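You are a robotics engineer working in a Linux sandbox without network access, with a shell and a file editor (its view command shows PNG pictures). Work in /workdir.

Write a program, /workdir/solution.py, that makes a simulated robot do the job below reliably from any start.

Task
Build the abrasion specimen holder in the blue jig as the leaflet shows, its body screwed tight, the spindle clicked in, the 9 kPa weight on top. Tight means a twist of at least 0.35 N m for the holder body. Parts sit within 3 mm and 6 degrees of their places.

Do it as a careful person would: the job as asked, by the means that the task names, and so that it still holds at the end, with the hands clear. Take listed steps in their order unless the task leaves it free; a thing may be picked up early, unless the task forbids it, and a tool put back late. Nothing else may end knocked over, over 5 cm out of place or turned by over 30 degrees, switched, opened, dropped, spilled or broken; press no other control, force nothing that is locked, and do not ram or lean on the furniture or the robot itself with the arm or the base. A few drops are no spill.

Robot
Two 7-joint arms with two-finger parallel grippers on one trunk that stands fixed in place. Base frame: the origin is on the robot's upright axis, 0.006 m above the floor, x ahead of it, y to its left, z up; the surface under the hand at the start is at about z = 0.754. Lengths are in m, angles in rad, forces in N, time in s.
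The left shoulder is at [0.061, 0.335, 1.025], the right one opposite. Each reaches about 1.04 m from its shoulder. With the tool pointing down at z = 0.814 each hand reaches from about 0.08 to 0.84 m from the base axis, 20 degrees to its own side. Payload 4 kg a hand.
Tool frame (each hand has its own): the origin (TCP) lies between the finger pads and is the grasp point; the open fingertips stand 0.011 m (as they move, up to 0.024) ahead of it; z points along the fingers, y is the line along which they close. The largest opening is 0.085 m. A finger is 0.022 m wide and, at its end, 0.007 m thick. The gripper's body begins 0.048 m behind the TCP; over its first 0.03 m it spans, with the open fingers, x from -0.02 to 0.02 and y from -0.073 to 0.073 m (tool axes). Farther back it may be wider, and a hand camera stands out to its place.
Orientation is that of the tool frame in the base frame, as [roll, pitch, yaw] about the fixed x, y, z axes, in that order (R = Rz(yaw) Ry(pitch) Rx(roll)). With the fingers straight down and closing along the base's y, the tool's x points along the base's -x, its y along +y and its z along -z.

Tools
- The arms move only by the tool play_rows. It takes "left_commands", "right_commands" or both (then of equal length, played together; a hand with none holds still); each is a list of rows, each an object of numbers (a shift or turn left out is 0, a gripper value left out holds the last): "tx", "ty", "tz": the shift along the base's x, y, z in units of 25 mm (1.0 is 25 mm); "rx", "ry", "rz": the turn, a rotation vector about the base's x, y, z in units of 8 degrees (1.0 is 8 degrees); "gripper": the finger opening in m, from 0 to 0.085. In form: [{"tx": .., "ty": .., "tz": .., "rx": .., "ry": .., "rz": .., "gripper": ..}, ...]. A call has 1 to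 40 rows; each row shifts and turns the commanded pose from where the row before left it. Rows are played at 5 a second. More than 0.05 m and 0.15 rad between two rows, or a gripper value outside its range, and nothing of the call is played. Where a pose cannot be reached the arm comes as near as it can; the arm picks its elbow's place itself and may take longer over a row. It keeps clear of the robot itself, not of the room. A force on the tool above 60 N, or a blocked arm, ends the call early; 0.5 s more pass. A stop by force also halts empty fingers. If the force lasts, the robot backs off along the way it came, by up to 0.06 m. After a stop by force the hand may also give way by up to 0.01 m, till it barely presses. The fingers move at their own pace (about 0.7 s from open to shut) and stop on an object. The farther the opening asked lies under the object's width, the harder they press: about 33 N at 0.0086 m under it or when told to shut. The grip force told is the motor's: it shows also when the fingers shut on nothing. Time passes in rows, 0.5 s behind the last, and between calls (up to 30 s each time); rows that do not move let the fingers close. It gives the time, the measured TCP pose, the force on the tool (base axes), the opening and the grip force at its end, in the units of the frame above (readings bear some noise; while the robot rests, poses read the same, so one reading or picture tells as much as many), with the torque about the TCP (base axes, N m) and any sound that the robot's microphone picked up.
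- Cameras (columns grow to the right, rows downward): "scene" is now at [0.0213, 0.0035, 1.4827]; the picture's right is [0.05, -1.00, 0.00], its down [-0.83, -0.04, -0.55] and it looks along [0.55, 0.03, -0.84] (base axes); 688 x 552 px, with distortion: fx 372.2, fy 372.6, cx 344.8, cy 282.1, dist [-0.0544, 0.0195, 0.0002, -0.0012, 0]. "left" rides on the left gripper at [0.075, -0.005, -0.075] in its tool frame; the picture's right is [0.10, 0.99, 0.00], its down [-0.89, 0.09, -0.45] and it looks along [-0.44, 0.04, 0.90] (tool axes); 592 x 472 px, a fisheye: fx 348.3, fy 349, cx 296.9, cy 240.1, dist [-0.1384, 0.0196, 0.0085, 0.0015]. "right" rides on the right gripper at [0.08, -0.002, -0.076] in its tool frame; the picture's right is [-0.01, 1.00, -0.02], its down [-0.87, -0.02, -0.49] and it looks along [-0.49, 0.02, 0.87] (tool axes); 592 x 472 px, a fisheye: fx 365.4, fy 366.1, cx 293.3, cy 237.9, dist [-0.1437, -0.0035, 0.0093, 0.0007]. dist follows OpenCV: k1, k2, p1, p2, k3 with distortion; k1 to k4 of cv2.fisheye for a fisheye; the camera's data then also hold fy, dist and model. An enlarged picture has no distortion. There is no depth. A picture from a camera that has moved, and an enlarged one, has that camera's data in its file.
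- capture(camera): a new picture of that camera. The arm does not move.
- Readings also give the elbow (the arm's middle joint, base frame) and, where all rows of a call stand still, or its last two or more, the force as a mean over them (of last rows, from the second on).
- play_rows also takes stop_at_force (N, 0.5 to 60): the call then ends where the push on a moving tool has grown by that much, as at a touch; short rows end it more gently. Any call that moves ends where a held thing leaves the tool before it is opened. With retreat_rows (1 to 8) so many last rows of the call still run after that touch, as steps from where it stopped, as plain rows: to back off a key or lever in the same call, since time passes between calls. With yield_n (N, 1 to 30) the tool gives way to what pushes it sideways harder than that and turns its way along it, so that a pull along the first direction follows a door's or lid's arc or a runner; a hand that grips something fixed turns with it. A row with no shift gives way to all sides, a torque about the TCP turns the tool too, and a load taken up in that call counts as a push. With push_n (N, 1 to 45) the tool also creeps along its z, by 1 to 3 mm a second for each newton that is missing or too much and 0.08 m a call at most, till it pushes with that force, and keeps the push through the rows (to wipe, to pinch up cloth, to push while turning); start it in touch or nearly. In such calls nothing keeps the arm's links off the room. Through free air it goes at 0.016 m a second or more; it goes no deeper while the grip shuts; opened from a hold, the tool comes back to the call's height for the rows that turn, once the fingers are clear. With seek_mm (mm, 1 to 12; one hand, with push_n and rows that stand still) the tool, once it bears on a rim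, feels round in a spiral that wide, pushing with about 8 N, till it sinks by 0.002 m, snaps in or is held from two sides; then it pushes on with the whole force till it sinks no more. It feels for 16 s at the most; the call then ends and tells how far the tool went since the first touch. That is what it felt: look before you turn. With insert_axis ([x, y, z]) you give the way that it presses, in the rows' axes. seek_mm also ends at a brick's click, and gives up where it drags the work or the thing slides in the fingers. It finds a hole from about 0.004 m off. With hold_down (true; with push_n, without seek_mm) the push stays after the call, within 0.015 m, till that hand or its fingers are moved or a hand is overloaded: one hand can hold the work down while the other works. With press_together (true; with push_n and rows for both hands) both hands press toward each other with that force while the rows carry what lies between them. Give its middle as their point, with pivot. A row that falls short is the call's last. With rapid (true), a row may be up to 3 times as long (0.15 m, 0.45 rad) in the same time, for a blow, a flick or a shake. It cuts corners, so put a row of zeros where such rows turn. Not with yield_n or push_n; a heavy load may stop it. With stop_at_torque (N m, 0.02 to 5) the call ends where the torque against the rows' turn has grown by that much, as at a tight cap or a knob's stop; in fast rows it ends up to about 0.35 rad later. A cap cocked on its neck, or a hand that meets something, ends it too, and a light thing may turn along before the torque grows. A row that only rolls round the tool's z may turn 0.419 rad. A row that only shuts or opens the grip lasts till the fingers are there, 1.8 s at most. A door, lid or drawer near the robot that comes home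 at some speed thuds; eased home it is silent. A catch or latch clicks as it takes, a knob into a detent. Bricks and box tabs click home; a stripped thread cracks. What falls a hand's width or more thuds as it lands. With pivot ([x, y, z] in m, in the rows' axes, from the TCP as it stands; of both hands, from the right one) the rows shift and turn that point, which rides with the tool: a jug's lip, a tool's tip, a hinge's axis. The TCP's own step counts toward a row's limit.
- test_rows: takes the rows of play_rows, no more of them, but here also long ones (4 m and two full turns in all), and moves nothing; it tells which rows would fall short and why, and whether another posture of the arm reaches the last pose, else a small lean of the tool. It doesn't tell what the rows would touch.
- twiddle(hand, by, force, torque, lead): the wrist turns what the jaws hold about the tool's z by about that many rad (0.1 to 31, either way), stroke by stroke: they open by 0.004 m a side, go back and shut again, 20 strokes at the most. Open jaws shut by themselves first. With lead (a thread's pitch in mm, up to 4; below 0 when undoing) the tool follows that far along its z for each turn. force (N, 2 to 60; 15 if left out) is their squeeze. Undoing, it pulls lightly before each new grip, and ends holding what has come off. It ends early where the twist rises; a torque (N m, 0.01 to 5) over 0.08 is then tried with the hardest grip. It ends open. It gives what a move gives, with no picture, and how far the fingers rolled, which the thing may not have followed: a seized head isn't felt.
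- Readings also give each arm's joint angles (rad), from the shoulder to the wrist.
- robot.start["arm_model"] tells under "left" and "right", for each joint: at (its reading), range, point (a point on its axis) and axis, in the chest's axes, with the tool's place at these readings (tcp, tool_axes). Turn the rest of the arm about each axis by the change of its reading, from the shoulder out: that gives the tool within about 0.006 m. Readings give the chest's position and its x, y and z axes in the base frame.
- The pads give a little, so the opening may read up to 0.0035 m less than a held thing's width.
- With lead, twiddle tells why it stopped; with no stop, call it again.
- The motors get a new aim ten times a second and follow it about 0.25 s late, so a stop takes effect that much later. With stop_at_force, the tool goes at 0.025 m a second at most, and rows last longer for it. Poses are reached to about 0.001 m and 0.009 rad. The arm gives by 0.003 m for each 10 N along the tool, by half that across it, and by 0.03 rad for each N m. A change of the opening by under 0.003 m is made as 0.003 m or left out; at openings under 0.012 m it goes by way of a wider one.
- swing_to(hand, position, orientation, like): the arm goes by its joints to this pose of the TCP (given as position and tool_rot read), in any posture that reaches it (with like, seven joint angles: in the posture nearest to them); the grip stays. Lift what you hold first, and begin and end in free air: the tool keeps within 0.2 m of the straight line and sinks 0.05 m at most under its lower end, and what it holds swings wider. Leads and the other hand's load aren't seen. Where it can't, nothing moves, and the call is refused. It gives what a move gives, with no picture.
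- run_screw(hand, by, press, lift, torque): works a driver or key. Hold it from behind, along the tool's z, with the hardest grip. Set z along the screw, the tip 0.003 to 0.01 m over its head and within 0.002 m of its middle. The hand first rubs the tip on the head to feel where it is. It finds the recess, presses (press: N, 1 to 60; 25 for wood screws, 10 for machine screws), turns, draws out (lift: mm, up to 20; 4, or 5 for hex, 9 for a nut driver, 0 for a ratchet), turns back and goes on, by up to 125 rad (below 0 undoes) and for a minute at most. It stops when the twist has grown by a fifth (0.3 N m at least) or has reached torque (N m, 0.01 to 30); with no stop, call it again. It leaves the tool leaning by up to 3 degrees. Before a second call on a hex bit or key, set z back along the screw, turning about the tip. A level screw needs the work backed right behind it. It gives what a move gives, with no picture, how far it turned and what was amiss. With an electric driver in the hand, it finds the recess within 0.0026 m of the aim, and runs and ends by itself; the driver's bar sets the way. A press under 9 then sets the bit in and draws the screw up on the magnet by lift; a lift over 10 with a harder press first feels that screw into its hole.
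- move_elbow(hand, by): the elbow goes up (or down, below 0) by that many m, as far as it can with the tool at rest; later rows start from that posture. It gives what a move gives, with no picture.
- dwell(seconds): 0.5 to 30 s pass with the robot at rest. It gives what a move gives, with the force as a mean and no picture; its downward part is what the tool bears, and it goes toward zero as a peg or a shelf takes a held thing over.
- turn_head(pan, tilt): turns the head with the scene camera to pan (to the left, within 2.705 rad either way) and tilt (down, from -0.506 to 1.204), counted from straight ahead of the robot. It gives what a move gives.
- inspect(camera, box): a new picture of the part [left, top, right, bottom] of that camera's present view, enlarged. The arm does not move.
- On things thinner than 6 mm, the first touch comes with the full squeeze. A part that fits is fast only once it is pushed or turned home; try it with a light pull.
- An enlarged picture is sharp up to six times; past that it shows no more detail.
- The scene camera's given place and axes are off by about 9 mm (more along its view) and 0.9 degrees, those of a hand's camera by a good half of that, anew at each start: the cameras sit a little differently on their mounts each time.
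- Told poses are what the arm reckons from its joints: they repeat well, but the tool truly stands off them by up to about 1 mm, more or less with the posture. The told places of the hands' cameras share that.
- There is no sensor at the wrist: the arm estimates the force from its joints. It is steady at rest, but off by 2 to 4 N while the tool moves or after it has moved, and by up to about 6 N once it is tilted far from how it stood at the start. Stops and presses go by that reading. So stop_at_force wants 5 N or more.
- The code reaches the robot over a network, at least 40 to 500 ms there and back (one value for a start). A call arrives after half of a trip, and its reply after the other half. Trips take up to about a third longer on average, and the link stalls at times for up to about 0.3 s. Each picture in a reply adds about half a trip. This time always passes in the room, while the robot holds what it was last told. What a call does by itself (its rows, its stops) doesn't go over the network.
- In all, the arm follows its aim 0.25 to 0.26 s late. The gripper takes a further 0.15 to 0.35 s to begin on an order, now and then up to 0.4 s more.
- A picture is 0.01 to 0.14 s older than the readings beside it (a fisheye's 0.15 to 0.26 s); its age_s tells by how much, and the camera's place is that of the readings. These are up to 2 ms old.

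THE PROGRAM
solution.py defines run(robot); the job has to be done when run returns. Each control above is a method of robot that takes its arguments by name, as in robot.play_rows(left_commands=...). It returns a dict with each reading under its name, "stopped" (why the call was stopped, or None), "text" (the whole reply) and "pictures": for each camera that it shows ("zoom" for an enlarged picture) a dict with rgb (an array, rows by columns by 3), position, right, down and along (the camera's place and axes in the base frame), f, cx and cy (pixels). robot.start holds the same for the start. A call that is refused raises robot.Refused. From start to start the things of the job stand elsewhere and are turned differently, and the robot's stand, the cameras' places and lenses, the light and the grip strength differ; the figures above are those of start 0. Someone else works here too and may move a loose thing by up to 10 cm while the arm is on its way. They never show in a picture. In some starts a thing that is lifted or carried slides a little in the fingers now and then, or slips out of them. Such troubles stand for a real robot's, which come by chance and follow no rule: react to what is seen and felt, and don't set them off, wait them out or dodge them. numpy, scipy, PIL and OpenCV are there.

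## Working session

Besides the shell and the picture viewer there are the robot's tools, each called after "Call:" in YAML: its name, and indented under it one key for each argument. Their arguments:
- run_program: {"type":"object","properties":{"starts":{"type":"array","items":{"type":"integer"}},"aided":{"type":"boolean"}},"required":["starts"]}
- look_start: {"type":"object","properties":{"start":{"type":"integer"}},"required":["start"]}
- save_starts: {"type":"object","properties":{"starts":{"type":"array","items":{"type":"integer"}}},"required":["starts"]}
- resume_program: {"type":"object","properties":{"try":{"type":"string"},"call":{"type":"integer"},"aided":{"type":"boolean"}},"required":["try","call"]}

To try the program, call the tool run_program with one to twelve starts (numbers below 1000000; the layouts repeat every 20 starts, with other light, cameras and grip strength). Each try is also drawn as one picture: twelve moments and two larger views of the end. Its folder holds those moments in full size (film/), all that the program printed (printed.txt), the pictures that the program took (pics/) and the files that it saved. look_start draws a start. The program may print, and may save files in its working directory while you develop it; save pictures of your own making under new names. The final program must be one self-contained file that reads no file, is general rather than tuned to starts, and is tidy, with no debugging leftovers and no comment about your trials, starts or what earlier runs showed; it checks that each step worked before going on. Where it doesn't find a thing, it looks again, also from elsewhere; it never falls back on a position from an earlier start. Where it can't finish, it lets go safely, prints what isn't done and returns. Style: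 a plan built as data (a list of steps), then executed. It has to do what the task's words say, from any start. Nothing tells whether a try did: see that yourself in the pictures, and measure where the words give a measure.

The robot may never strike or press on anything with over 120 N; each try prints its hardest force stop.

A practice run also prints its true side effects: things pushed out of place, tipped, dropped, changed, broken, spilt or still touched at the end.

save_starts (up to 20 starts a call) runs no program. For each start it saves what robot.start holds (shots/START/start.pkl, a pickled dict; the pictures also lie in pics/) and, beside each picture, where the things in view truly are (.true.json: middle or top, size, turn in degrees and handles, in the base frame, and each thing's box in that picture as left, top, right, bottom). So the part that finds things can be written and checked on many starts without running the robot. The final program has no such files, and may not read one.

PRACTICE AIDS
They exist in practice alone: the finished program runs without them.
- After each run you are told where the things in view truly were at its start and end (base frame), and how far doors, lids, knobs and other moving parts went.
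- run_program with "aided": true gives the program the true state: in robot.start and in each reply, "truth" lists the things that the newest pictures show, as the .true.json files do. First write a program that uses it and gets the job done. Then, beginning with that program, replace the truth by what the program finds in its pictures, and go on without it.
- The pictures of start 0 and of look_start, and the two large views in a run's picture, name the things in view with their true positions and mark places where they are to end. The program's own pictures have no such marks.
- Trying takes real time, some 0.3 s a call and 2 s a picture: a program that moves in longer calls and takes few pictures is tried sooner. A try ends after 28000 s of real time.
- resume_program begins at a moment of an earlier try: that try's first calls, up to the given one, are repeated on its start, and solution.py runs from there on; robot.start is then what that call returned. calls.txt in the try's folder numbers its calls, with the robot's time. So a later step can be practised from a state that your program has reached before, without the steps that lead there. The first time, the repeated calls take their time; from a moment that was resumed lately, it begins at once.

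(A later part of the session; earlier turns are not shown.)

```bash
cd /workdir && cat dev/c_find.py
```

```text
# ---------------------------------------------------------------- finding things

WORK_CENTRE = np.array([0.52, 0.0, 0.0])
MOUNT_LEEWAY = np.array([4 * MM] * 3 + [0.008] * 3)


def blue_outlines(view):
    blue = view.mask(BLUE) & (view.hues[..., 0] + view.hues[..., 1] < -0.22)
    outlines = cv2.findContours(blue.astype(np.uint8), cv2.RETR_EXTERNAL, cv2.CHAIN_APPROX_NONE)[0]
    return [outline[:, 0] for outline in outlines if cv2.contourArea(outline) > 150]


def plate_of(view, outline, z):
    """The jig that an outline at this height would be, and how unlike the jig's plate the outline is."""
    flat = view.on_plane(outline, z)[:, :2].astype(np.float32)
    centre, sides, angle = cv2.minAreaRect(flat)
    short, long = np.sort(sides) + 1e-6
    unlike = abs(np.log(long / 0.1)) + abs(np.log(short / 0.09)) + 2 * (1 - cv2.contourArea(flat) / (long * short))
    yaw = np.radians(angle) + (np.pi / 2 if sides[1] > sides[0] else 0)
    return Thing(JIG, at_height(centre, z), turn(UP * yaw), 1.0, 1.0), unlike


def spot_jig(views):
    """Rough places for the jig, likeliest first: blue patches that two views agree to be such a plate."""
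    found = []
    for pair in itertools.combinations(views, 2):
        for outlines in itertools.product(*map(blue_outlines, pair)):
            rays = [unit(view.rays(outline).mean(axis=0)) for view, outline in zip(pair, outlines)]
            point, miss = crossing([view.camera()[0] for view in pair], rays)
            if miss < 0.035 and 0.45 < point[2] < 1.0:
                plates = sorted((plate_of(*seen, point[2]) for seen in zip(pair, outlines)), key=lambda p: p[1])
                found.append((plates[0][1] + plates[1][1] + 10 * miss, plates[0][0]))
    return [jig for unlike, jig in sorted(found, key=lambda f: f[0]) if unlike < 2.0]


def jig_in(view, rough):
    """The jig as a single view shows it, near a rough place."""
    yaws = [quarter + off for quarter in (0, np.pi / 2) for off in (-0.1, 0, 0.1)]
    tries = [slide(replace(rough, wide=rough.wide * size), view, 0.035, yaws=yaws, pitch=2 * MM)
             for size in (0.88, 0.94, 1.0, 1.06, 1.12)]
    return fit(best(tries), [view], leeway(aside=3, yaw=0.05, wide=0.03), reaches=(4, 2.5, 1.6, 1.0, 0.7))


def jig_from(views, rough):
    """The jig at the place where the lines of sight of several views cross."""
    seen = [(view.camera()[0], jig_in(view, rough)) for view in views]
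    seen = sorted((pair for pair in seen if pair[1].match > 0.4), key=lambda pair: -pair[1].match)
    if len(seen) < 2:
        return replace(rough, match=0.0)
    foot, _ = crossing([eye for eye, _ in seen], [unit(jig.foot - eye) for eye, jig in seen])
    eye, jig = seen[0]
    return replace(jig, foot=foot, wide=jig.wide * np.linalg.norm(foot - eye) / np.linalg.norm(jig.foot - eye))


def align(view, jig):
    """Correct a camera's mount so that it sees the jig where the jig is."""
    seen = jig_in(view, jig)
    if seen.match > 0.35:
        view.mount[:3] += (jig.foot - seen.foot) @ view.camera()[1]
        fit(jig, [view], leeway(), reaches=(4, 2.5, 1.6, 1.0, 0.7), mount_leeway=2 * MOUNT_LEEWAY)


def candidates(pose, views, spots):
    """Where round the spots a thing in this pose might be, with how well it shows there."""
    found = []
    for spot in spots:
        guess = replace(pose, foot=pose.foot + at_height(spot - pose.middle, 0))
        view = min(views, key=lambda v: abs(v.project(guess.middle) / v.rgb.shape[1::-1] - 0.5).max())
        found.append(slide(guess, view, 0.05, pitch=1.5 * MM))
    return found


def distinct_ones(guesses):
    """The guesses, best first, without those that lie where a better one does."""
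    guesses = sorted(guesses, key=lambda guess: -guess.match)[:200]
    return [guess for index, guess in enumerate(guesses)
            if all(apart(guess.middle, better.middle) > 0.012 for better in guesses[:index])]


def open_yaws(thing):
    """The turns about its own axis that are worth trying for a roughly known thing."""
    return np.arange(6) * np.pi / 18 if thing.shape.slabs[0].sides else (0.0,)


def recognise(guess, view, reach, hiders, sizes=0.015):
    """The guess, fitted to a single view at its own height."""
    room = leeway(aside=2, tilt=0.15 * (guess.tilt > 0.08), yaw=0.1, wide=sizes, tall=0.05 + sizes)
    return fit(slide(guess, view, reach, hiders, open_yaws(guess)), [view], room, hiders, reaches=(2.5, 1.6, 1.0, 0.7))


def triangulate(things, views):
    """The last of the things, moved to where the lines of sight to all of them cross; and by how much they miss."""
    eyes = [view.camera()[0] for view in views]
    middle, miss = crossing(eyes, [unit(thing.middle - eye) for thing, eye in zip(things, eyes)])
    return replace(things[-1], foot=things[-1].foot + middle - things[-1].middle), miss


def locate(guess, views, hiders):
    """The thing near the guess, at whatever height two views from different places agree on."""
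    seen = [best(slide(guess.raised(rise), view, 0.03, hiders, open_yaws(guess), 1.2 * MM)
                 for rise in np.linspace(-0.024, 0.024, 7)) for view in views]
    thing, miss = triangulate(seen, views)
    if miss > 6 * MM:
        return replace(guess, match=0.0)
    room = leeway(aside=3, up=3, tilt=0.06, yaw=0.1, wide=0.01, tall=0.04)
    found = fit(thing, views, room, hiders)
    if found.match < found.shape.proof + 0.05:
        others = [triangulate([slide(pose, view, 0.012, hiders, open_yaws(pose)) for view in views], views)[0]
                  for pose in thing.tipped((0.15, 0.3))]
        found = best([found] + [fit(other, views, room, hiders) for other in others])
    return found


# ---------------------------------------------------------------- what stands in the way

def bare_table(view, jig):
    """The pixels that show nothing but the table top, whose hues are learnt round the jig."""
    around = np.vstack([jig.foot + radius * circle(48) for radius in (0.08, 0.11, 0.14)])
    table = np.median(view.sample(view.hues, around), axis=0)
    odd = np.any((view.hues < table - [0.07, 0.07, 0.6]) | (view.hues > table + [0.07, 0.12, 0.25]), axis=-1)
    light = view.tones.mean(axis=-1)
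    detail = abs(light - cv2.GaussianBlur(light, (0, 0), 2.0))
    if not odd.all():
        odd |= detail > max(5 * np.median(detail[~odd]), 0.006)
    patches, _ = ndimage.label(ndimage.binary_dilation(odd, iterations=2), np.ones((3, 3)))
    things = (patches > 0) & (np.bincount(patches.ravel()) > 90)[patches]
    patches, _ = ndimage.label(~ndimage.binary_dilation(things, iterations=3))
    beside_jig = np.bincount(view.sample(patches, around), minlength=patches.max() + 1) > 8
    return ndimage.binary_dilation((patches > 0) & beside_jig[patches], iterations=3)


class Clutter:
    """A map of how high things may stand on the table: space through which bare table shows is free."""
    PITCH, HALF, TALLEST = 0.006, 0.72, 0.3

    def __init__(self, views, jig, table):
        self.table = table
        self.cells = plane_grid(at_height(WORK_CENTRE, table), self.HALF, self.PITCH)
        masks = [bare_table(view, jig) for view in views]

        def hidden(points):
            return ~np.any([view.sample(mask, points) for view, mask in zip(views, masks)], axis=0)

        self.widened = {}
        self.bare = ~hidden(self.cells)
        inland = ndimage.binary_erosion(self.footprint(self.cells[self.bare]), iterations=5)
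        standing = ndimage.binary_dilation(inland & ~self.bare, iterations=6)
        self.heights = np.where(standing & ~self.bare, table + 0.02, table)
        for z in table + np.arange(0.02, self.TALLEST, 0.01):
            standing[standing] = hidden(self.cells[standing] + UP * (z - table))
            self.heights[standing] = z + 0.01

    def index(self, points):
        steps = np.rint((points[..., :2] - self.cells[0, 0, :2]) / self.PITCH).astype(int)
        return tuple(np.moveaxis(np.clip(steps, 0, len(self.cells) - 1), -1, 0))

    def footprint(self, points):
        area = np.zeros(self.cells.shape[:2], np.uint8)
        if len(points):
            cv2.fillConvexPoly(area, cv2.convexHull(np.stack(self.index(points)[::-1], axis=-1).astype(np.int32)), 1)
        return area > 0

    def account_for(self, things):
        """Put the true heights of known things in place of what their outlines alone suggest."""
        known = np.any([self.footprint(thing.hull()) for thing in things], axis=0)
        near = ndimage.distance_transform_edt(~known) * self.PITCH < 0.033
        self.heights[near] = np.minimum(self.heights[near], self.table + 0.02)
        for thing in things:
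            self.add(thing)

    def add(self, thing):
        area = self.footprint(thing.hull())
        self.heights[area] = np.maximum(self.heights[area], thing.hull()[:, 2].max())
        self.widened = {}

    def depth(self, points, margin):
        """How deep points are in the clutter, when that is widened by the margin."""
        if margin not in self.widened:
            size = 2 * round(margin / self.PITCH) + 1
            self.widened[margin] = cv2.dilate(self.heights, cv2.getStructuringElement(cv2.MORPH_ELLIPSE, (size, size)))
        return self.widened[margin][self.index(points)] - points[..., 2]

    def openness(self, spot):
        """On what share of its sides a spot has bare table; small for a picture on the leaflet."""
        around = spot + circle(16)[:, None] * np.arange(0.02, 0.13, self.PITCH)[:, None]
        return self.bare[self.index(around)].any(axis=1).mean()
```

```bash
cd /workdir && cat dev/d_arm.py
```

```text
# ---------------------------------------------------------------- the robot

OPEN = 0.085
ROLL_LIMIT = 2.65
GIVE = 0.0003       # of the arm along the tool, in m per N
ROW_FIELDS = ("tx", "ty", "tz", "rx", "ry", "rz")


def tip_lead(opening):
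    """How far the fingertips stand ahead of the TCP; the fingers swing on 57 mm links."""
    return np.sqrt(0.05715**2 - (opening / 2 - 0.0052)**2) - 0.0327


@lru_cache
def hand_hull(opening):
    """Points on the underside of the fingers, the palm, the wrist and the camera, in the tool's frame."""
    tip, half = tip_lead(opening), opening / 2
    outline = ((0.011, half + 0.007, tip), (0.014, half + 0.022, tip - 0.035), (0.02, half + 0.03, tip - 0.055),
               (0.02, 0.07, -0.052), (0.02, 0.03, -0.048))
    fingers = [(across * x, side * y, z) for x, y, z in outline for across in (-1, 0, 1) for side in (-1, 1)]
    wrist = np.vstack([0.05 * circle(16) - [0, 0, back] for back in (0.085, 0.15, 0.22, 0.3)])
    camera = plane_grid(np.array([0.08, 0, -0.055]), 0.026, 0.013).reshape(-1, 3)
    return np.vstack([fingers, wrist, camera])


@dataclass(frozen=True, eq=False)
class Tool:
    """A hand at a pose."""
    position: np.ndarray
    axes: np.ndarray
    opening: float = OPEN

    def to_base(self, points):
        return self.position + points @ self.axes.T

    def to_own(self, points):
        return (points - self.position) @ self.axes

    def hull(self):
        return self.to_base(hand_hull(round(self.opening, 3)))

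    @property
    def lowest(self):
        return self.hull()[:, 2].min()

    def contains(self, points):
        x, y, z = np.moveaxis(self.to_own(points), -1, 0)
        outside, behind = abs(y) - self.opening / 2, tip_lead(self.opening) - z
        return (abs(x) < 0.012) & (behind > -0.0005) & (outside > -0.0003) & (outside < 0.013)

    def strikes(self, points):
        """Whether any of the points lies within the fingers, the palm, the wrist or the camera."""
        x, y, z = self.to_own(points).T
        outside, behind = abs(y) - self.opening / 2, np.minimum(tip_lead(self.opening) - z, 0.06)
        beside_gap = (outside > -0.008) | (z < -0.045)
        fingers = (behind > 0) & (abs(x) < 0.012 + 0.17 * behind) & beside_gap & (outside < 0.008 + 0.45 * behind)
        wrist = (z < -0.075) & (np.hypot(x, y) < np.where(z < -0.14, 0.06, 0.043))
        camera = (z < -0.05) & (abs(x - 0.07) < 0.04) & (abs(y) < 0.03)
        return bool(np.any(fingers | wrist | camera))

    def carrying(self, held):
        """A thing given in the tool's frame, in the base frame."""
        return replace(held, foot=self.to_base(held.foot), axes=self.axes @ held.axes)

    def holding(self, thing):
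        """A thing given in the base frame, in the tool's frame."""
        return replace(thing, foot=self.to_own(thing.foot), axes=self.axes.T @ thing.axes)

    def putting(self, held, foot, axes):
        """The pose in which the held thing has this foot and these axes."""
        axes = axes @ held.axes.T
        return replace(self, position=foot - axes @ held.foot, axes=axes)

    def is_near(self, other, distance, angle):
        return (np.linalg.norm(self.position - other.position) < distance
                and np.linalg.norm(turn_between(self.axes, other.axes)) < angle)

    def shifted(self, by):
        return replace(self, position=self.position + by)

    def raised(self, by):
        return self.shifted(UP * by)

    def over(self, thing, gap):
        """The pose, raised or lowered till the whole hand is this far over the thing's top."""
        return self.raised(thing.hull()[:, 2].max() + gap - self.lowest)

    def at_least(self, z):
        return self.raised(max(z - self.position[2], 0))


class Link:
    """The robot, with its newest readings and the sounds that it has heard."""

    def __init__(self, robot):
        self.robot = robot
        self.state = dict(robot.start)
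        self.sounds = []

    def call(self, name, **arguments):
        try:
            reply = getattr(self.robot, name)(**arguments)
        except self.robot.Refused as refusal:
            raise Setback(f"{name} was refused: {refusal}") from None
        self.state.update(reply)
        self.sounds += [line for line in reply["text"].splitlines() if line.startswith("heard")]
        return reply


class Camera:
    tool = None

    def __init__(self, link, name):
        self.link, self.name = link, name
        self.mount = np.zeros(6)
        self.wide = View(link.state["pictures"][name], self.mount, self.tool)

    def look(self):
        reply = self.link.call("capture", camera=self.name)
        self.wide = View(reply["pictures"][self.name], self.mount, self.tool)
        return self.wide

    def outlook(self):
        """A view with the geometry that a picture would have now."""
        return self.wide

    def enlarge(self, points):
        pixels = self.outlook().project(points.reshape(-1, 3))
        low, high = np.maximum(pixels.min(axis=0), 0), np.minimum(pixels.max(axis=0), self.wide.rgb.shape[1::-1])
        if min(high - low) < 10:
            return self.look()
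        reply = self.link.call("inspect", camera=self.name, box=[int(v) for v in (*low, *high)])
        return View(reply["pictures"]["zoom"], self.mount, self.tool)

    def look_at(self, thing, margin):
        return self.enlarge(thing.hull()[:, None] + margin * circle(8))


class Arm(Camera):
    """An arm with its hand and its camera; held is what it holds, in the tool's frame."""

    def __init__(self, link, name):
        super().__init__(link, name)
        model = link.state["arm_model"][name]
        joints = np.array(model["point"])
        self.shoulder = link.state["chest position"] + joints[1] @ np.array(link.state["chest axes"])
        self.side = np.sign(self.shoulder[1])
        self.length = np.linalg.norm(joints[3] - joints[1]) + np.linalg.norm(joints[5] - joints[3])
        self.hand_length = np.linalg.norm(model["tcp"] - joints[5])
        self.roll_sign = -np.sign(np.dot(model["axis"][6], model["tool_axes"][2]))
        self.aim = self.tool
        self.held = None
        self.balked = []    # poses that it did not get to

    def read(self, name):
        return self.link.state[f"{self.name}_{name}"]

    @property
    def tool(self):
        axes = Rotation.from_euler("xyz", self.read("tool_rot")).as_matrix()
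        return Tool(np.array(self.read("position")), axes, self.read("grip_width"))

    @property
    def load(self):
        return self.tool.carrying(self.held)

    @property
    def twisted(self):
        """Whether the upper arm or the forearm has wandered far round its own axis."""
        return max(np.abs(self.read("joint angles")[2:5:2])) > 1.5

    def is_at(self, goal):
        return self.tool.is_near(goal, 8 * MM, 0.1)

    def outlook(self):
        wide, tool = self.wide, self.tool
        place = {name: tool.axes @ wide.tool.axes.T @ wide.data[name] for name in ("right", "down", "along")}
        place["position"] = tool.to_base(wide.tool.to_own(wide.data["position"]))
        return View({**wide.data, **place}, self.mount, tool)

    def wrist(self, tool):
        return tool.position - self.hand_length * tool.axes[:, 2] - self.shoulder

    def roll(self, tool):
        """The last joint's angle for this pose, with the elbow up."""
        return wrap(bearing(upright(-tool.axes[:, 2]) @ tool.axes[:, 0]) - bearing(self.wrist(tool)))

    def spare_reach(self, tool):
        """How far the wrist is from where the arm would be stretched out or folded up."""
        distance = np.linalg.norm(self.wrist(tool))
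        return min(self.length - 0.012 - distance, distance - 0.27)

    def within_reach(self, tool):
        """The pose, drawn in or pushed out level as far as the arm needs."""
        wrist = self.wrist(tool)
        spans = np.sqrt(np.maximum(np.array([0.27, self.length - 0.012])**2 - wrist[2]**2, 0))
        span = np.hypot(*wrist[:2])
        return tool.shifted(level(bearing(wrist)) * (np.clip(span, *spans) - span))

    def play(self, steps, grip=None, **options):
        """Play steps (a shift in m and a turn in rad each); returns why they were stopped, if they were."""
        rows = [dict(zip(ROW_FIELDS, np.r_[step[:3] / 0.025, np.degrees(step[3:]) / 8].tolist())) for step in steps]
        if grip is not None:
            rows[0]["gripper"] = float(np.clip(grip, 0, OPEN))
        for first in range(0, len(rows), 40):
            reply = self.link.call("play_rows", **{f"{self.name}_commands": rows[first:first + 40]}, **options)
            if reply["stopped"]:
                return reply["stopped"]
        return None

    def rest(self, rows, **options):
        return self.play([np.zeros(6)] * rows, **options)

    def grip(self, opening):
        self.rest(2, grip=opening)

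    def spin(self, angle, pace, **options):
        """Turn about the upright; returns whether that was stopped, and how far the hand turned."""
        count = max(int(np.ceil(abs(angle) / pace)), 1)
        before = bearing(self.tool.axes[:, 0])
        stopped = self.play([np.r_[0, 0, 0, 0, 0, angle / count]] * count, **options)
        return bool(stopped), angle / 2 + wrap(bearing(self.tool.axes[:, 0]) - before - angle / 2)

    def ease_off(self):
        """Take back the downward push that the arm's give has stored."""
        self.play([np.r_[UP * max(self.read("contact_force")[2], 0) * GIVE, 0, 0, 0], np.zeros(6)])

    def swing(self, goal):
        """Go to the goal by the joints, ending in the plain posture with the elbow up."""
        plain = [-bearing(self.wrist(goal)), 0.2, 0.0, 1.5, 0.0, 1.6, float(self.roll_sign * self.roll(goal))]
        self.link.call("swing_to", hand=self.name, position=goal.position.tolist(), like=plain,
                       orientation=Rotation.from_matrix(goal.axes).as_euler("xyz").tolist())

    def path(self, start, goal, pace):
        """Poses on the straight way, turning the way round that keeps the last joint within its range."""
        roll = 0.0 if self.twisted else self.roll_sign * self.read("joint angles")[6]
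        roll += wrap(self.roll(start) - roll)
        swing = self.roll(goal) - roll + wrap(bearing(self.wrist(goal)) - bearing(self.wrist(start)))
        tip = turn_between(start.axes @ turn(-UP * swing), goal.axes)
        way = goal.position - start.position
        count = int(np.ceil(max(np.linalg.norm(way) / pace, (abs(swing) + np.linalg.norm(tip)) / 0.145, 1)))
        return [Tool(start.position + way * share, turn(tip * share) @ start.axes @ turn(-UP * swing * share),
                     max(start.opening, goal.opening))
                for share in np.cumsum([0, 0.5] + [1] * (count - 1) + [0.5]) / count]

    def go(self, goal, pace=0.04, **options):
        """Move straight towards the goal, by pace a row; returns why that was stopped, if it was."""
        poses = self.path(self.aim if self.tool.is_near(self.aim, 2 * MM, 0.015) else self.tool, goal, pace)
        self.aim = goal
        return self.play([np.r_[b.position - a.position, turn_between(a.axes, b.axes)]
                          for a, b in zip(poses, poses[1:] + poses[-1:])], **options)

    def move(self, goal, pace=0.04, **options):
        """Move straight to the goal and make sure of having got there."""
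        stopped = self.go(goal, pace, **options)
        if stopped or not self.is_at(goal):
            self.balked.append(goal)
            raise Setback(stopped or "the hand did not get to its place")

    def settle(self, goal, point=np.zeros(3)):
        """Work off the joints' dead band until a point of the tool (own frame) is where the goal has it."""
        for within in np.linspace(0.4, 0.8, 8) * MM:
            tool = self.tool
            miss = goal.to_base(point) - tool.to_base(point)
            twist = turn_between(tool.axes, goal.axes)
            twist *= abs(twist) > 0.01
            if np.linalg.norm(miss) < within and not twist.any():
                return
            if not self.is_at(goal):
                raise Setback("the hand did not get to its place")
            self.play([0.6 * np.r_[miss, twist], np.zeros(6)])
```

```bash
cd /workdir && cat dev/e_bench.py
```

```text
# ---------------------------------------------------------------- the workplace

@dataclass(frozen=True)
class Part:
    """How a part is handled; lengths are nominal mm."""
    shape: Shape
    width: float                    # between the fingers
    grip: float                     # height of the fingertips on the part
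    base: Shape                     # what it comes to rest on
    seat: float                     # how high on that its foot rests
    slack: float = 1.5              # how much higher it may stop and still count as seated
    perches: tuple = (0, 10, 12)    # heights over the table at which it may stand, the usual one first
    tilts: tuple = (0.25, 0.5)      # at which it may lie after a fall
    soft: bool = False
    rival: Shape = None             # what it could be mistaken for


HEADINGS = np.arange(36) * np.pi / 18
LEANS = np.arange(-7, 8) * 0.15
VANTAGES = ((0.36, 0.0, 1.0), (0.48, -0.15, 1.1), (0.3, 0.15, 0.9))    # x of the parked hands, head pan, head tilt
JIG_FLOOR = 10


class Bench:
    """What is known of the workplace, and how the hands get about in it."""

    def __init__(self, robot):
        self.link = Link(robot)
        self.head = Camera(self.link, "scene")
        self.arms = [Arm(self.link, name) for name in ("left", "right")]
        self.cameras = [self.head, *self.arms]
        self.park_height = max(min(arm.tool.position[2] + 0.08, arm.shoulder[2] + 0.155) for arm in self.arms)
        self.vantages = itertools.cycle(VANTAGES)
        self.vantage = next(self.vantages)
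        self.jig = None
        self.clutter = None
        self.offsets = {}           # calibrated arm: where it finds the jig, from self.jig
        self.places = {}            # shape: where it was last seen lying
        self.stack = {JIG: 0.0}     # shape: height of its foot over the floor of the jig's pocket
        self.heights = []           # measured scales in height, with their weights
        self.tiles = {}             # camera: its enlarged views of the table since the last survey
        self.astray = {}            # shape of a disc: where it has caught on the ring's rim
        self.tight = False

    @property
    def table(self):
        return self.jig.on_axis(-JIG_FLOOR)[2]

    def perches(self, part):
        return self.table + np.array(part.perches) * self.jig.tall * MM

    def in_jig(self, shape, height, arm=None):
        return replace(self.jig, shape=shape, foot=self.jig.foot + self.offsets.get(arm, 0) + UP * height)

    def built(self, arm=None):
        return [self.in_jig(shape, height, arm) for shape, height in self.stack.items()]

    def known(self):
        return self.built() + list(self.places.values())

    def seat(self, part, arm=None):
        return self.in_jig(part.shape, self.stack[part.base] + part.seat * self.jig.tall * MM, arm)

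    def summit(self, arm):
        return max((thing.top for thing in self.built(arm)), key=lambda top: top[2])

    def add_to_stack(self, part):
        self.stack[part.shape] = self.seat(part).foot[2] - self.jig.foot[2]
        self.places.pop(part.shape, None)
        self.clutter.account_for(self.known())

    def note(self, thing, weight):
        """Remember where a part lies; all parts share one scale in height, so learn that too."""
        self.places[thing.shape] = thing
        self.heights.append((thing.tall, weight * min(thing.shape.height, 30)**2))
        self.jig = replace(self.jig, tall=np.average([h[0] for h in self.heights], weights=[h[1] for h in self.heights]))
        self.clutter.account_for(self.known())

    # ------------------------------------------------------------ getting about

    def cleared(self, tool, held=None):
        """The pose, raised as far as the clutter needs."""
        points = np.vstack([tool.hull()] + ([tool.carrying(held).hull()] if held else []))
        return tool.raised(max(self.clutter.depth(points, 0.012).max() + 0.012, 0))

    def travel(self, arm, goal):
        """Up, across and down, as low as the clutter allows."""
        start = arm.tool
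        height = max(self.cleared(pose.raised(self.table - pose.position[2]), arm.held).position[2]
                     for pose in arm.path(start, goal, 0.012))
        stations = [arm.within_reach(pose.at_least(height)) for pose in (start, goal) if pose.position[2] < height]
        for pose in stations + [goal]:
            arm.move(pose, **({"pace": 0.03} if arm.held else {"grip": goal.opening}))

    def park(self, arm):
        position = np.array([self.vantage[0], 0.45 * arm.side, self.park_height])
        parked = Tool(position, tool_axes(bearing(position - WORK_CENTRE), -0.4))
        for rise in (0.1, 1.0):
            if arm.tool.position[2] < self.park_height - 0.03:
                arm.go(arm.within_reach(arm.tool.at_least(min(arm.tool.position[2] + rise, self.park_height))))
        if not arm.is_at(parked) and arm.tool.position[2] > self.park_height - 0.05:
            arm.go(parked, grip=None if arm.held else OPEN)
        if arm.twisted or not arm.is_at(parked):
            arm.swing(parked)

    def crowding(self, tool):
        hull = tool.hull()
        return sum(np.clip(self.clutter.depth(hull, margin) + 0.005, 0, 0.03).sum() * weight
                   for margin, weight in ((0.0, 1.0), (0.012, 1.0), (0.024, 0.3)))

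    def awkwardness(self, arm, tool):
        """What speaks against a pose: clutter, the arm's limits, the robot's trunk, a slanting hand."""
        spare = min(arm.spare_reach(tool), arm.spare_reach(tool.raised(0.08)))
        roll = abs(arm.roll(tool))
        if spare < 0 or roll > ROLL_LIMIT or tool.lowest < self.table - 3 * MM:
            return np.inf
        across_trunk = -arm.side * tool.position[1] - 0.7 * (tool.position[0] - 0.3)
        near_trunk = 0.17 - tool.hull()[:, 0].min()
        slant = 2 / max(tool.axes[2, 2]**2, 0.01) - 2 + 10 * abs(tool.axes[2, 1])
        balks = sum(tool.is_near(pose, 0.15, 0.6) for pose in arm.balked)
        return (self.crowding(tool) + 0.2 * max(roll - 2.3, 0) + 0.5 * max(0.1 - spare, 0) + 0.1 * balks
                + 10 * max(across_trunk, 0) + 10 * max(near_trunk, 0) + slant)

    def easiest(self, arm, poses, more=lambda pose: 0.0):
        """The least cost among the poses, and its pose; among equals, the one that the hand turns least for."""
        roll = arm.roll(arm.tool)
        return min(((self.awkwardness(arm, pose) + 0.02 * abs(arm.roll(pose) - roll) + more(pose), pose)
                    for pose in poses), key=lambda pair: pair[0])

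    def grasp_pose(self, part, thing, heading, lean=0.0):
        """The open hand round a thing; heading and lean count as if the thing stood upright."""
        thing = thing.righted() if part.soft else thing
        width = part.width * thing.wide * MM
        axes = upright(thing.axes[:, 2]).T @ tool_axes(heading, lean)
        tips = thing.on_axis(part.grip + (0 if part.soft else 6 * abs(np.sin(lean))))
        shut = Tool(tips - axes @ [-0.005 * np.sign(lean), 0, tip_lead(width)], axes, width)
        too_low = self.table + (-2.5 if part.soft else 1.5) * MM - shut.lowest
        if 0 < too_low < (8 if part.soft else 5) * MM:
            shut = shut.raised(too_low)
        return replace(shut, opening=max(width + 0.014, 0.028))

    def choose_grasp(self, part, thing, arms):
        """The arm and its pose that suit both taking the thing and putting it in the jig."""
        neighbours = [other.hull() for other in self.known() if other.shape is not part.shape]

        def trouble(pose):
            return 3 * sum(map(pose.strikes, neighbours)) + 1.5 * abs(pose.axes[:, 1] @ thing.axes[:, 2])

        least, choice = np.inf, None
        for lean, arm in itertools.product(sorted(LEANS, key=abs), arms):
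            if 2.5 * abs(lean) < least:
                takes, puts = ([self.grasp_pose(part, place, heading, lean) for heading in HEADINGS]
                               for place in (thing, self.seat(part, arm)))
                cost, grasp = self.easiest(arm, takes, trouble)
                cost += self.easiest(arm, puts)[0] + 2.5 * abs(lean)
                if cost < least:
                    least, choice = cost, (arm, grasp)
        if not choice:
            raise Setback(f"the {part.shape.name} is out of reach")
        return choice

    def hand_over_jig(self):
        """An arm whose camera looks down on what is built; one is brought there if none is."""
        for arm in self.offsets:
            if apart(arm.tool.position, self.jig.foot) < 0.05:
                return arm
        options = [(arm, arm.within_reach(Tool(self.summit(arm) + UP * 0.14, tool_axes(heading))))
                   for arm in self.offsets for heading in HEADINGS]
        arm, pose = min(options, key=lambda option: self.awkwardness(option[0], option[1].raised(-0.09)))
        self.travel(arm, self.cleared(pose))
        return arm

    # ------------------------------------------------------------ looking

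    def stand_back(self):
        for arm in self.arms:
            self.park(arm)
        if not np.allclose(self.link.state["head pan, tilt"], self.vantage[1:], atol=0.02):
            self.link.call("turn_head", pan=self.vantage[1], tilt=self.vantage[2])
        self.tiles = {}
        return [camera.look() for camera in self.cameras]

    def map_clutter(self):
        self.clutter = Clutter([camera.wide for camera in self.cameras], self.jig, self.table)
        self.clutter.account_for(self.known())

    def survey(self):
        self.stand_back()
        self.map_clutter()

    def confirm(self, camera, part, guess):
        """The guess, tried in an enlarged view; its match is zero if the part's rival explains that view better."""
        view = camera.look_at(guess, 0.035)
        thing = recognise(guess, view, 0.012, self.built())
        if part.rival:
            rival = recognise(replace(guess.righted(), shape=part.rival, tall=1.0), view, 0.012, self.built(), 0.06)
            taken = part.rival in self.places and apart(self.places[part.rival].foot, thing.foot) < 0.01
            if rival.match - rival.shape.proof > (-0.2 if taken else thing.match - thing.shape.proof):
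                return replace(thing, match=0.0)
        return thing

    def cross_check(self, camera, thing):
        """The thing at the height at which another camera sees it too; a picture on the leaflet fails this."""
        sight = camera.wide.camera()[0] - thing.middle
        rises = self.table + np.arange(0, 0.045, 0.01) - thing.hull()[:, 2].min()
        guesses = [replace(thing, foot=thing.foot + sight * rise / sight[2], wide=self.jig.wide) for rise in rises]
        for other in sorted(set(self.cameras) - {camera}, key=lambda c: apart(c.wide.camera()[0], thing.foot)):
            view = other.look_at(thing, 0.05)
            there = best(recognise(guess, view, 0.008, self.built()) for guess in guesses)
            if there.proven:
                return triangulate([there, guesses[0]], [view, camera.wide])[0]
        return replace(thing, match=0.0)

    def search(self, camera, poses):
        """The likeliest places on the table for a thing in one of these poses, as one camera shows it."""
        centre = at_height(WORK_CENTRE, self.table)
        if camera not in self.tiles:
            areas = [plane_grid(centre + [x, y, 0], 0.24, 0.24) for x in (-0.2, 0.2) for y in (-0.4, 0, 0.4)]
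            self.tiles[camera] = [camera.enlarge(np.vstack([area, area[1:] + UP * 0.05])) for area in areas]
        spots = plane_grid(centre, 0.6, 0.1)[2:-2].reshape(-1, 3)
        spots = [spot for spot in spots if self.clutter.openness(spot) > 0.1]
        return distinct_ones(guess for pose in poses for guess in candidates(pose, self.tiles[camera], spots)
                             if guess.match > 0.15 and self.clutter.openness(guess.middle) > 0.45)

    def sightings(self, part):
        """Things that may be the part: at its last place, then standing anywhere, then fallen anywhere."""
        if part.shape in self.places:
            yield self.confirm(self.head, part, self.places[part.shape])
        standing = self.in_jig(part.shape, self.perches(part)[0] - self.jig.foot[2])
        fallen = [pose.raised(self.table - pose.hull()[:, 2].min()) for pose in standing.tipped(part.tilts)]
        for poses, camera in itertools.product(([standing], fallen), self.cameras):
            guesses = self.search(camera, poses)[:5]
            strong = sum(guess.match > 0.75 * guesses[0].match for guess in guesses[:3])
            for group in (guesses[:strong], guesses[strong:]):
                for thing in sorted((self.confirm(camera, part, guess) for guess in group), key=lambda t: -t.match):
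                    if thing.proven:
                        yield self.cross_check(camera, thing)

    def find(self, part):
        for thing in self.sightings(part):
            if thing.proven:
                self.note(thing, 0.05)
                return replace(thing, wide=self.jig.wide, tall=self.jig.tall)
        self.vantage = next(self.vantages)
        raise Setback(f"the {part.shape.name} is nowhere to be seen")

    def measure(self, arm, part, guess, grasp):
        """The part's exact pose, from beside the grasp and from over it; the hand stays over it."""
        over = arm.within_reach(grasp.over(guess, 0.03))
        sides = [arm.within_reach(self.cleared(over.shifted(side * over.axes[:, 1] + UP * 0.02))) for side in (-0.08, 0.08)]
        views = []
        for pose in (min(sides, key=lambda p: p.position[2] - 2 * apart(p.position, over.position)), over):
            self.travel(arm, pose)
            views.append(arm.look_at(guess, 0.03))
        thing = locate(guess, views, self.built(arm))
        perches = self.perches(part) + self.offsets[arm][2]
        perch = perches[np.argmin(abs(perches - thing.foot[2]))]
        if thing.match and thing.tilt < 0.08 and abs(perch - thing.foot[2]) < 2.5 * MM:
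            thing = replace(thing.righted(), foot=at_height(thing.middle, perch))
            thing = fit(thing, views, leeway(aside=1, up=0.3, tilt=0.003, yaw=0.03, wide=0.005, tall=0.03), self.built(arm))
        if not thing.proven:
            raise Setback(f"the {part.shape.name} is not where it was seen")
        self.note(thing, 1.0)
        return thing
```

```bash
cd /workdir && cat dev/f_steps.py
```

```text
# ---------------------------------------------------------------- getting ready

# wrist roll, height over the jig and shift to the side of each view that calibrates a hand's camera
CALIBRATION_VIEWS = ((2.4, 0.2, 0.08), (2.4, 0.2, -0.08), (2.4, 0.1, 0.0), (0.9, 0.13, 0.0),
                     (-0.9, 0.13, 0.0), (-2.4, 0.2, 0.06), (-2.4, 0.1, 0.0))


def find_jig(bench, _):
    for rough in spot_jig(bench.stand_back())[:4]:
        views = [camera.look_at(rough, 0.04) for camera in bench.cameras]
        jig = jig_from(views, rough)
        if jig.proven:
            bench.jig = jig
            for view in views:
                align(view, jig)
            return
    bench.vantage = next(bench.vantages)
    raise Setback("the jig is nowhere to be seen")


def calibrate(bench, arm):
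    """Fit the hand camera's mount and the jig to views from all round, and take the jig's height by touch."""
    jig, views = bench.jig, []
    for roll, height, aside in CALIBRATION_VIEWS:
        axes = tool_axes(bearing(jig.foot - arm.shoulder) + arm.side * roll)
        pose = Tool(jig.foot + UP * height + axes @ [0.7 * abs(aside), aside, 0], axes)
        bench.travel(arm, arm.within_reach(bench.cleared(arm.within_reach(pose))))
        views.append(arm.look_at(jig, 0.025))
    arm.mount[:] = 0
    jig = fit(jig_from(views, jig), views, leeway(aside=10, up=10, yaw=0.1, wide=0.1, tall=0.06),
              mount_leeway=MOUNT_LEEWAY, reaches=(14, 10, 7, 5, 3.5, 2.5, 1.6, 1.0, 0.7, 0.5, 0.5))
    if not jig.proven:
        raise Setback(f"the {arm.name} camera's views of the jig do not agree")
    _, touch = bench.easiest(arm, [Tool(jig.foot + UP * tip_lead(0.02), tool_axes(h), 0.02) for h in HEADINGS])
    bench.travel(arm, touch.raised(0.025))
    if not arm.go(touch.raised(-0.02), pace=1.2 * MM, stop_at_force=7):
        raise Setback("the floor of the jig's pocket was not felt")
    error = arm.tool.position[2] - touch.position[2]
    arm.mount[:3] += UP * error @ views[-1].camera()[1]
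    return jig.raised(error)


def calibrate_hands(bench, _):
    for arm in sorted(bench.arms, key=lambda a: apart(a.shoulder, bench.jig.foot)):
        if arm not in bench.offsets and arm.spare_reach(Tool(bench.jig.foot + UP * 0.12, tool_axes(0))) > 0:
            bench.survey()
            jig = calibrate(bench, arm)
            if not bench.offsets:
                bench.jig = replace(jig, tall=1.0)
                bench.stand_back()
                for camera in bench.cameras:
                    if camera is not arm:
                        align(camera.look_at(jig, 0.04), jig)
            bench.offsets[arm] = jig.foot - bench.jig.foot


def take_stock(bench, _):
    """Find all parts now, so that the hands keep clear of them; one that is missed is sought again in its turn."""
    bench.survey()
    for part in dict.fromkeys(step.part for step in PLAN if step.part):
        try:
            bench.find(part)
        except Setback as setback:
            print(f"Taking stock: {setback}.")


# ---------------------------------------------------------------- handling parts

def fetch(bench, part):
    """Find the part and lift it; returns the arm that holds it."""
    bench.survey()
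    bench.link.sounds.clear()
    guess = bench.find(part)
    arm, grasp = bench.choose_grasp(part, guess, bench.offsets)
    thing = bench.measure(arm, part, guess, grasp)
    arm, grasp = bench.choose_grasp(part, thing, [arm])
    width = part.width * thing.wide * MM
    over = grasp.over(thing, 0.004)
    if not arm.tool.is_near(over, 0.07, 0.2):
        bench.travel(arm, grasp.over(thing, 0.03))
    arm.move(over, pace=0.012)
    arm.settle(over)
    if part.soft:
        arm.grip(width + 4.8 * MM)
        arm.go(grasp, pace=MM, stop_at_force=7)
        arm.grip(width + 1.6 * MM)
        arm.grip(width - 1.6 * MM)
    else:
        arm.move(grasp, pace=0.005, stop_at_force=10)
        arm.settle(grasp)
        arm.grip(width - 0.01)
    arm.held = arm.tool.holding(thing.righted() if part.soft else thing)
    arm.balked.append(grasp)
    if not feels_held(arm, part):
        raise Setback(f"the fingers did not close on the {part.shape.name}")
    arm.move(arm.tool.raised(0.009 if part.soft else 0.02), pace=0.002 if part.soft else 0.004)
    see_in_hand(bench, arm, part)
    if part.soft and abs(disc_outline(arm, part)[1]) > 0.16:
        arm.go(grasp, pace=2 * MM, stop_at_force=7)
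        release(arm, part)
        raise Setback(f"the {part.shape.name} hung askew between the fingers")
    arm.balked.remove(grasp)
    return arm


def feels_held(arm, part):
    if part.soft:
        return arm.read("grasp_force") < 10 and arm.held.top[2] < tip_lead(arm.tool.opening) + MM
    return abs(arm.tool.opening - part.width * arm.held.wide * MM) < 4.5 * MM


def disc_outline(arm, part):
    """Whether a soft disc shows between the fingers, and how skewed it is there; a skewed one is about to fall."""
    view, radius = arm.look_at(arm.load, 0.02), arm.held.radius
    points = plane_grid(at_height(arm.held.top, tip_lead(arm.tool.opening) - 7 * MM), 0.035, 0.5 * MM).reshape(-1, 3)
    points = points[view.sample(view.mask(part.shape.colour), arm.tool.to_base(points)) & (abs(points[:, 1]) < radius)]
    if len(points) * (0.5 * MM)**2 < 0.25 * np.pi * radius**2:
        return False, 0.0
    return points[:, 0].mean() < arm.held.top[0] + 6 * MM, 4 * np.cov(points.T)[0, 1] / radius**2


def see_in_hand(bench, arm, part):
    """Look how the part sits between the fingers now; returns whether it has slid."""
    if part.soft:
        if not disc_outline(arm, part)[0]:
            raise Setback(f"the {part.shape.name} is not seen between the fingers")
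        return False
    expected, built = arm.load, bench.built(arm)
    view = arm.look_at(expected, 0.02)
    seen = fit(expected, [view], leeway(aside=1, up=0.3, tilt=0.005, yaw=0.02), built)
    tipped = [expected.turned(arm.tool.axes[:, 1] * angle, arm.tool.position).raised(rise)
              for angle in np.linspace(-0.24, 0.24, 9) for rise in np.linspace(-0.009, 0.006, 6)]
    slid = best(slide(thing, view, 0.012, built) for thing in tipped)
    slid = fit(slid, [view], leeway(aside=2, up=2, tilt=0.04, yaw=0.05), built)
    if slid.match > seen.match + 0.05:
        seen = slid
    if seen.match < 0.8 * part.shape.proof:
        raise Setback(f"the {part.shape.name} is not seen between the fingers")
    arm.held = arm.tool.holding(seen)
    return np.linalg.norm(seen.foot - expected.foot) > 2 * MM


def line_up(bench, arm, part):
    """Bring the held part just over its place; returns the pose in which it would be seated."""
    seat, summit = bench.seat(part, arm), bench.summit(arm)
    yaws = seat.yaw + HEADINGS[::6 if part.shape.slabs[0].sides else 1]
    _, seated = bench.easiest(arm, [arm.tool.putting(arm.held, seat.foot, turn(UP * yaw)) for yaw in yaws])
    axes = seated.carrying(arm.held).axes
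    for _ in range(4):
        bench.travel(arm, arm.tool.putting(arm.held, summit + UP * 0.02, axes))
        if not see_in_hand(bench, arm, part):
            break
    hover = arm.tool.putting(arm.held, summit + UP * 0.004, axes)
    if part.soft:
        hover = hover.over(bench.in_jig(RING, 0, arm), 1.2 * MM)
    arm.move(hover, pace=0.005)
    arm.settle(hover, arm.held.foot)
    return arm.tool.putting(arm.held, seat.foot, axes)


def lower(bench, arm, part):
    """Lower the held part till it rests, feeling round for the way in where it stops short."""
    for _ in range(3):
        seated = line_up(bench, arm, part)

        def is_down():
            return arm.tool.position[2] < seated.position[2] + part.slack * MM

        arm.go(seated.raised(-0.004), pace=1.6 * MM, stop_at_force=7)
        if not is_down():
            arm.rest(2, push_n=10, seek_mm=3, insert_axis=[0, 0, -1])
        if is_down():
            return
        arm.move(arm.tool.raised(0.02), pace=0.005)
    raise Setback(f"the {part.shape.name} does not go down into its place")


def release(arm, part):
    for wider in (3.6, 6.0) if part.soft else (max(14.0, 30.0 - part.width),):
        arm.grip(arm.tool.opening + wider * MM)
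    arm.held = None
    arm.go(arm.tool.raised(0.05), pace=0.015)


def set_in(bench, part):
    arm = fetch(bench, part)
    lower(bench, arm, part)
    release(arm, part)


def lay_in(bench, part):
    """The fingers do not fit into the ring beside a disc, so they let it go right over the rim."""
    if part.shape not in bench.astray:
        arm = fetch(bench, part)
        line_up(bench, arm, part)
        release(arm, part)
    else:
        nudge_into_ring(bench, part)


def nudge_into_ring(bench, part):
    """Shove a disc that has caught on the rim to the middle, and pat it down."""
    arm = bench.hand_over_jig()
    ring, seat = bench.in_jig(RING, 0, arm), bench.seat(part, arm)
    headings = bearing(bench.astray.pop(part.shape) - ring.foot) + np.array([-0.5, 0.5]) * np.pi
    _, pose = bench.easiest(arm, [Tool(ring.foot, tool_axes(h), 2 * seat.radius).over(ring, 0.8 * MM) for h in headings])
    reach_down(bench, arm, replace(pose, opening=0.075))
    for opening in np.linspace(0.06, pose.opening, 4):
        arm.grip(opening)
    arm.grip(pose.opening + 0.01)
    arm.move(pose.raised(0.02), pace=0.005)
    arm.grip(0.012)
    arm.go(replace(pose, opening=0.012).over(seat, 2 * MM), pace=2 * MM, stop_at_force=7)
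    arm.go(pose.raised(0.05), pace=0.01)


def reach_down(bench, arm, pose):
    """Bring the open hand round what is built in the jig."""
    for other in bench.arms:
        if other is not arm:
            bench.park(other)
    over = max((pose.over(thing, 0.012) for thing in bench.built(arm)), key=lambda p: p.position[2])
    if apart(arm.tool.position, over.position) < 0.01 and arm.tool.is_near(over, 0.1, 0.2):
        arm.move(over, pace=0.012, grip=over.opening)
    else:
        bench.travel(arm, over)
    arm.move(pose, pace=0.005, stop_at_force=10)
    arm.settle(pose)


def click_in(bench, part):
    arm = bench.hand_over_jig()
    reach_down(bench, *bench.choose_grasp(part, bench.seat(part, arm), [arm]))
    arm.grip(0.0)
    for push in (15, 30, 45):
        if not heard_click(bench):
            arm.rest(5, push_n=push, insert_axis=[0, 0, -1])
    arm.ease_off()
    release(arm, part)


def free_sector(bench, arm, part):
    """The pose from which the hand can turn the part farthest clockwise, that angle, and what speaks against it."""
    thing = bench.seat(part, arm)
    poses = [bench.grasp_pose(part, thing, bearing(thing.foot - arm.shoulder) + roll) for roll in np.arange(-2.6, 2.65, 0.1)]
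    costs = ndimage.maximum_filter1d([bench.awkwardness(arm, pose) for pose in poses], 11, mode="constant", cval=np.inf)
    runs, _ = ndimage.label(costs <= costs.min() + 0.08)
    longest = np.flatnonzero(runs == np.bincount(runs, runs > 0).argmax())
    return poses[min(longest[-1] + 5, len(poses) - 1)], 0.1 * (len(longest) + 9), costs.min()


def screw_tight(bench, part):
    arm, start, sweep, _ = min(((arm, *free_sector(bench, arm, part)) for arm in bench.offsets),
                               key=lambda o: o[3] - 0.1 * o[2] + apart(o[0].tool.position, bench.jig.foot))
    reach_down(bench, arm, start)
    width = part.width * bench.jig.wide * MM

    def stroke(angle, pace, torque):
        """Grip, turn clockwise, let go and turn back; returns whether the twist rose to the torque."""
        arm.grip(width - 0.01)
        resisted, turned = arm.spin(-angle, pace, stop_at_torque=torque)
        arm.grip(width + 0.008)
        arm.spin(-turned, 0.41)
        arm.move(replace(start, opening=arm.tool.opening))
        return resisted

    for _ in range(int(45 / sweep)):
        if stroke(sweep, 0.35, 0.5):
            stroke(1.0, 0.04, 0.75)
            bench.tight = stroke(0.5, 0.04, 0.55)
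        if bench.tight:
            break
    arm.move(arm.tool.raised(0.06), pace=0.015)


def let_go(bench, part):
    """Put what a hand still holds back where it came from, open the hands, and look afresh."""
    for arm in bench.arms:
        if arm.held and feels_held(arm, part) and (not part.soft or disc_outline(arm, part)[0]):
            place = bench.places[part.shape].righted() if part.soft else bench.places[part.shape]
            pose = arm.tool.putting(arm.held, place.foot, place.axes)
            with suppress(Setback):
                bench.travel(arm, pose.raised(0.025))
            floor = pose.position[2] - (0 if part.soft else 0.02)
            arm.go(arm.tool.raised(floor - arm.tool.position[2]), pace=2 * MM, stop_at_force=7)
            release(arm, part)
        arm.held = None
        arm.grip(max(arm.tool.opening + 0.012, 0.03))
    if bench.jig:
        bench.survey()


# ---------------------------------------------------------------- checks

def sits_in_place(bench, part):
    arm = bench.hand_over_jig()
    seat = bench.seat(part, arm)
    view = arm.look_at(seat, 0.02)
    others = [thing for thing in bench.built(arm) if thing.shape is not part.shape]
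    seen = fit(seat, [view], leeway(aside=1, up=1, tilt=0.02, yaw=0.03), others)
    coloured = view.sample(view.mask(part.shape.colour), seen.skin()).mean() > 0.35
    return seen.proven and coloured and np.linalg.norm(seen.middle - seat.middle) < 3 * MM and seen.tilt < 0.09


def lies_in_ring(bench, part):
    """Whether the disc's colour covers the floor of the ring but not its rim; notes where it has caught on the rim."""
    arm = bench.hand_over_jig()
    seat, ring = bench.seat(part, arm), bench.in_jig(RING, 0, arm)
    view = arm.look_at(ring, 0.02)
    floor = seat.to_base(np.vstack([radius * circle(24) for radius in (5, 11, 16)]) + UP * part.shape.height)
    rim = ring.to_base(22 * circle(48) + UP * RING.height)
    on_floor, on_rim = (view.sample(view.mask(part.shape.colour), points)
                        for points in (floor[in_sight(view, floor, [ring])], rim))
    if on_floor.mean() > 0.9 and on_rim.mean() < 0.08:
        return True
    if on_floor.mean() > 0.3:
        bench.astray[part.shape] = np.average(rim, axis=0, weights=on_rim + 1e-6)
    return False


def heard_click(bench):
    return any("snap" in sound or "click" in sound for sound in bench.link.sounds)


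# ---------------------------------------------------------------- the plan

@dataclass(frozen=True)
class Step:
    says: str
    do: Callable
    check: Callable
    part: Part = None


DISC_PERCHES = (24, 0, 10, 12)
TRIES = 8

PLAN = [
    Step("find the jig", find_jig, lambda bench, _: bench.jig is not None),
    Step("calibrate the hands on the jig", calibrate_hands, lambda bench, _: bool(bench.offsets)),
    Step("take stock of the parts", take_stock, lambda bench, _: bool(bench.places)),
    Step("seat the clamp ring in the jig", set_in, sits_in_place,
         Part(RING, width=45, grip=8.5, base=JIG, seat=0)),
    Step("lay the cloth specimen in the ring", lay_in, lies_in_ring,
         Part(CLOTH, width=38, grip=-5, base=RING, seat=2.8, perches=DISC_PERCHES, soft=True)),
    Step("lay the foam disc on the cloth", lay_in, lies_in_ring,
         Part(FOAM, width=38, grip=-5, base=CLOTH, seat=1.5, perches=DISC_PERCHES, soft=True, rival=INSERT)),
    Step("set the brass insert on the foam", set_in, sits_in_place,
         Part(INSERT, width=14, grip=13, base=FOAM, seat=3, tilts=(0.25, 0.5, 2.05))),
    Step("set the holder body on the ring", set_in, sits_in_place,
         Part(BODY, width=56, grip=3, base=RING, seat=14.4)),
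    Step("screw the holder body tight", screw_tight, lambda bench, part: bench.tight and sits_in_place(bench, part),
         Part(BODY, width=56, grip=2, base=RING, seat=10.2)),
    Step("stand the spindle in the body", set_in, sits_in_place,
         Part(SPINDLE, width=8, grip=71.5, base=BODY, seat=27, slack=4, perches=(17, 12, 0), tilts=(1.54,))),
    Step("click the spindle home", click_in, lambda bench, part: heard_click(bench) and sits_in_place(bench, part),
         Part(SPINDLE, width=8, grip=72.5, base=BODY, seat=26.4)),
    Step("put the 9 kPa weight on the spindle", set_in, sits_in_place,
         Part(WEIGHT, width=56, grip=4, base=SPINDLE, seat=69.3, slack=4, rival=THICK_WEIGHT)),
]


def carry_out(step, bench):
    """Try a step until its check holds; returns whether it does."""
    for _ in range(TRIES):
        for action in (step.do, let_go):
            try:
                action(bench, step.part)
                if not step.check(bench, step.part):
                    break
                if step.part:
                    bench.add_to_stack(step.part)
                return True
            except Setback as setback:
                print(f"While trying to {step.says}: {setback}.")
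    return False


def run(robot):
    bench = Bench(robot)
    left_over = list(itertools.dropwhile(lambda step: carry_out(step, bench), PLAN))
    try:
        for arm in bench.arms:
            bench.park(arm)
    except Setback as setback:
        print(f"While clearing the hands: {setback}.")
    print("Not done: " + "; ".join(step.says for step in left_over) + "." if left_over else "The holder is built.")
```

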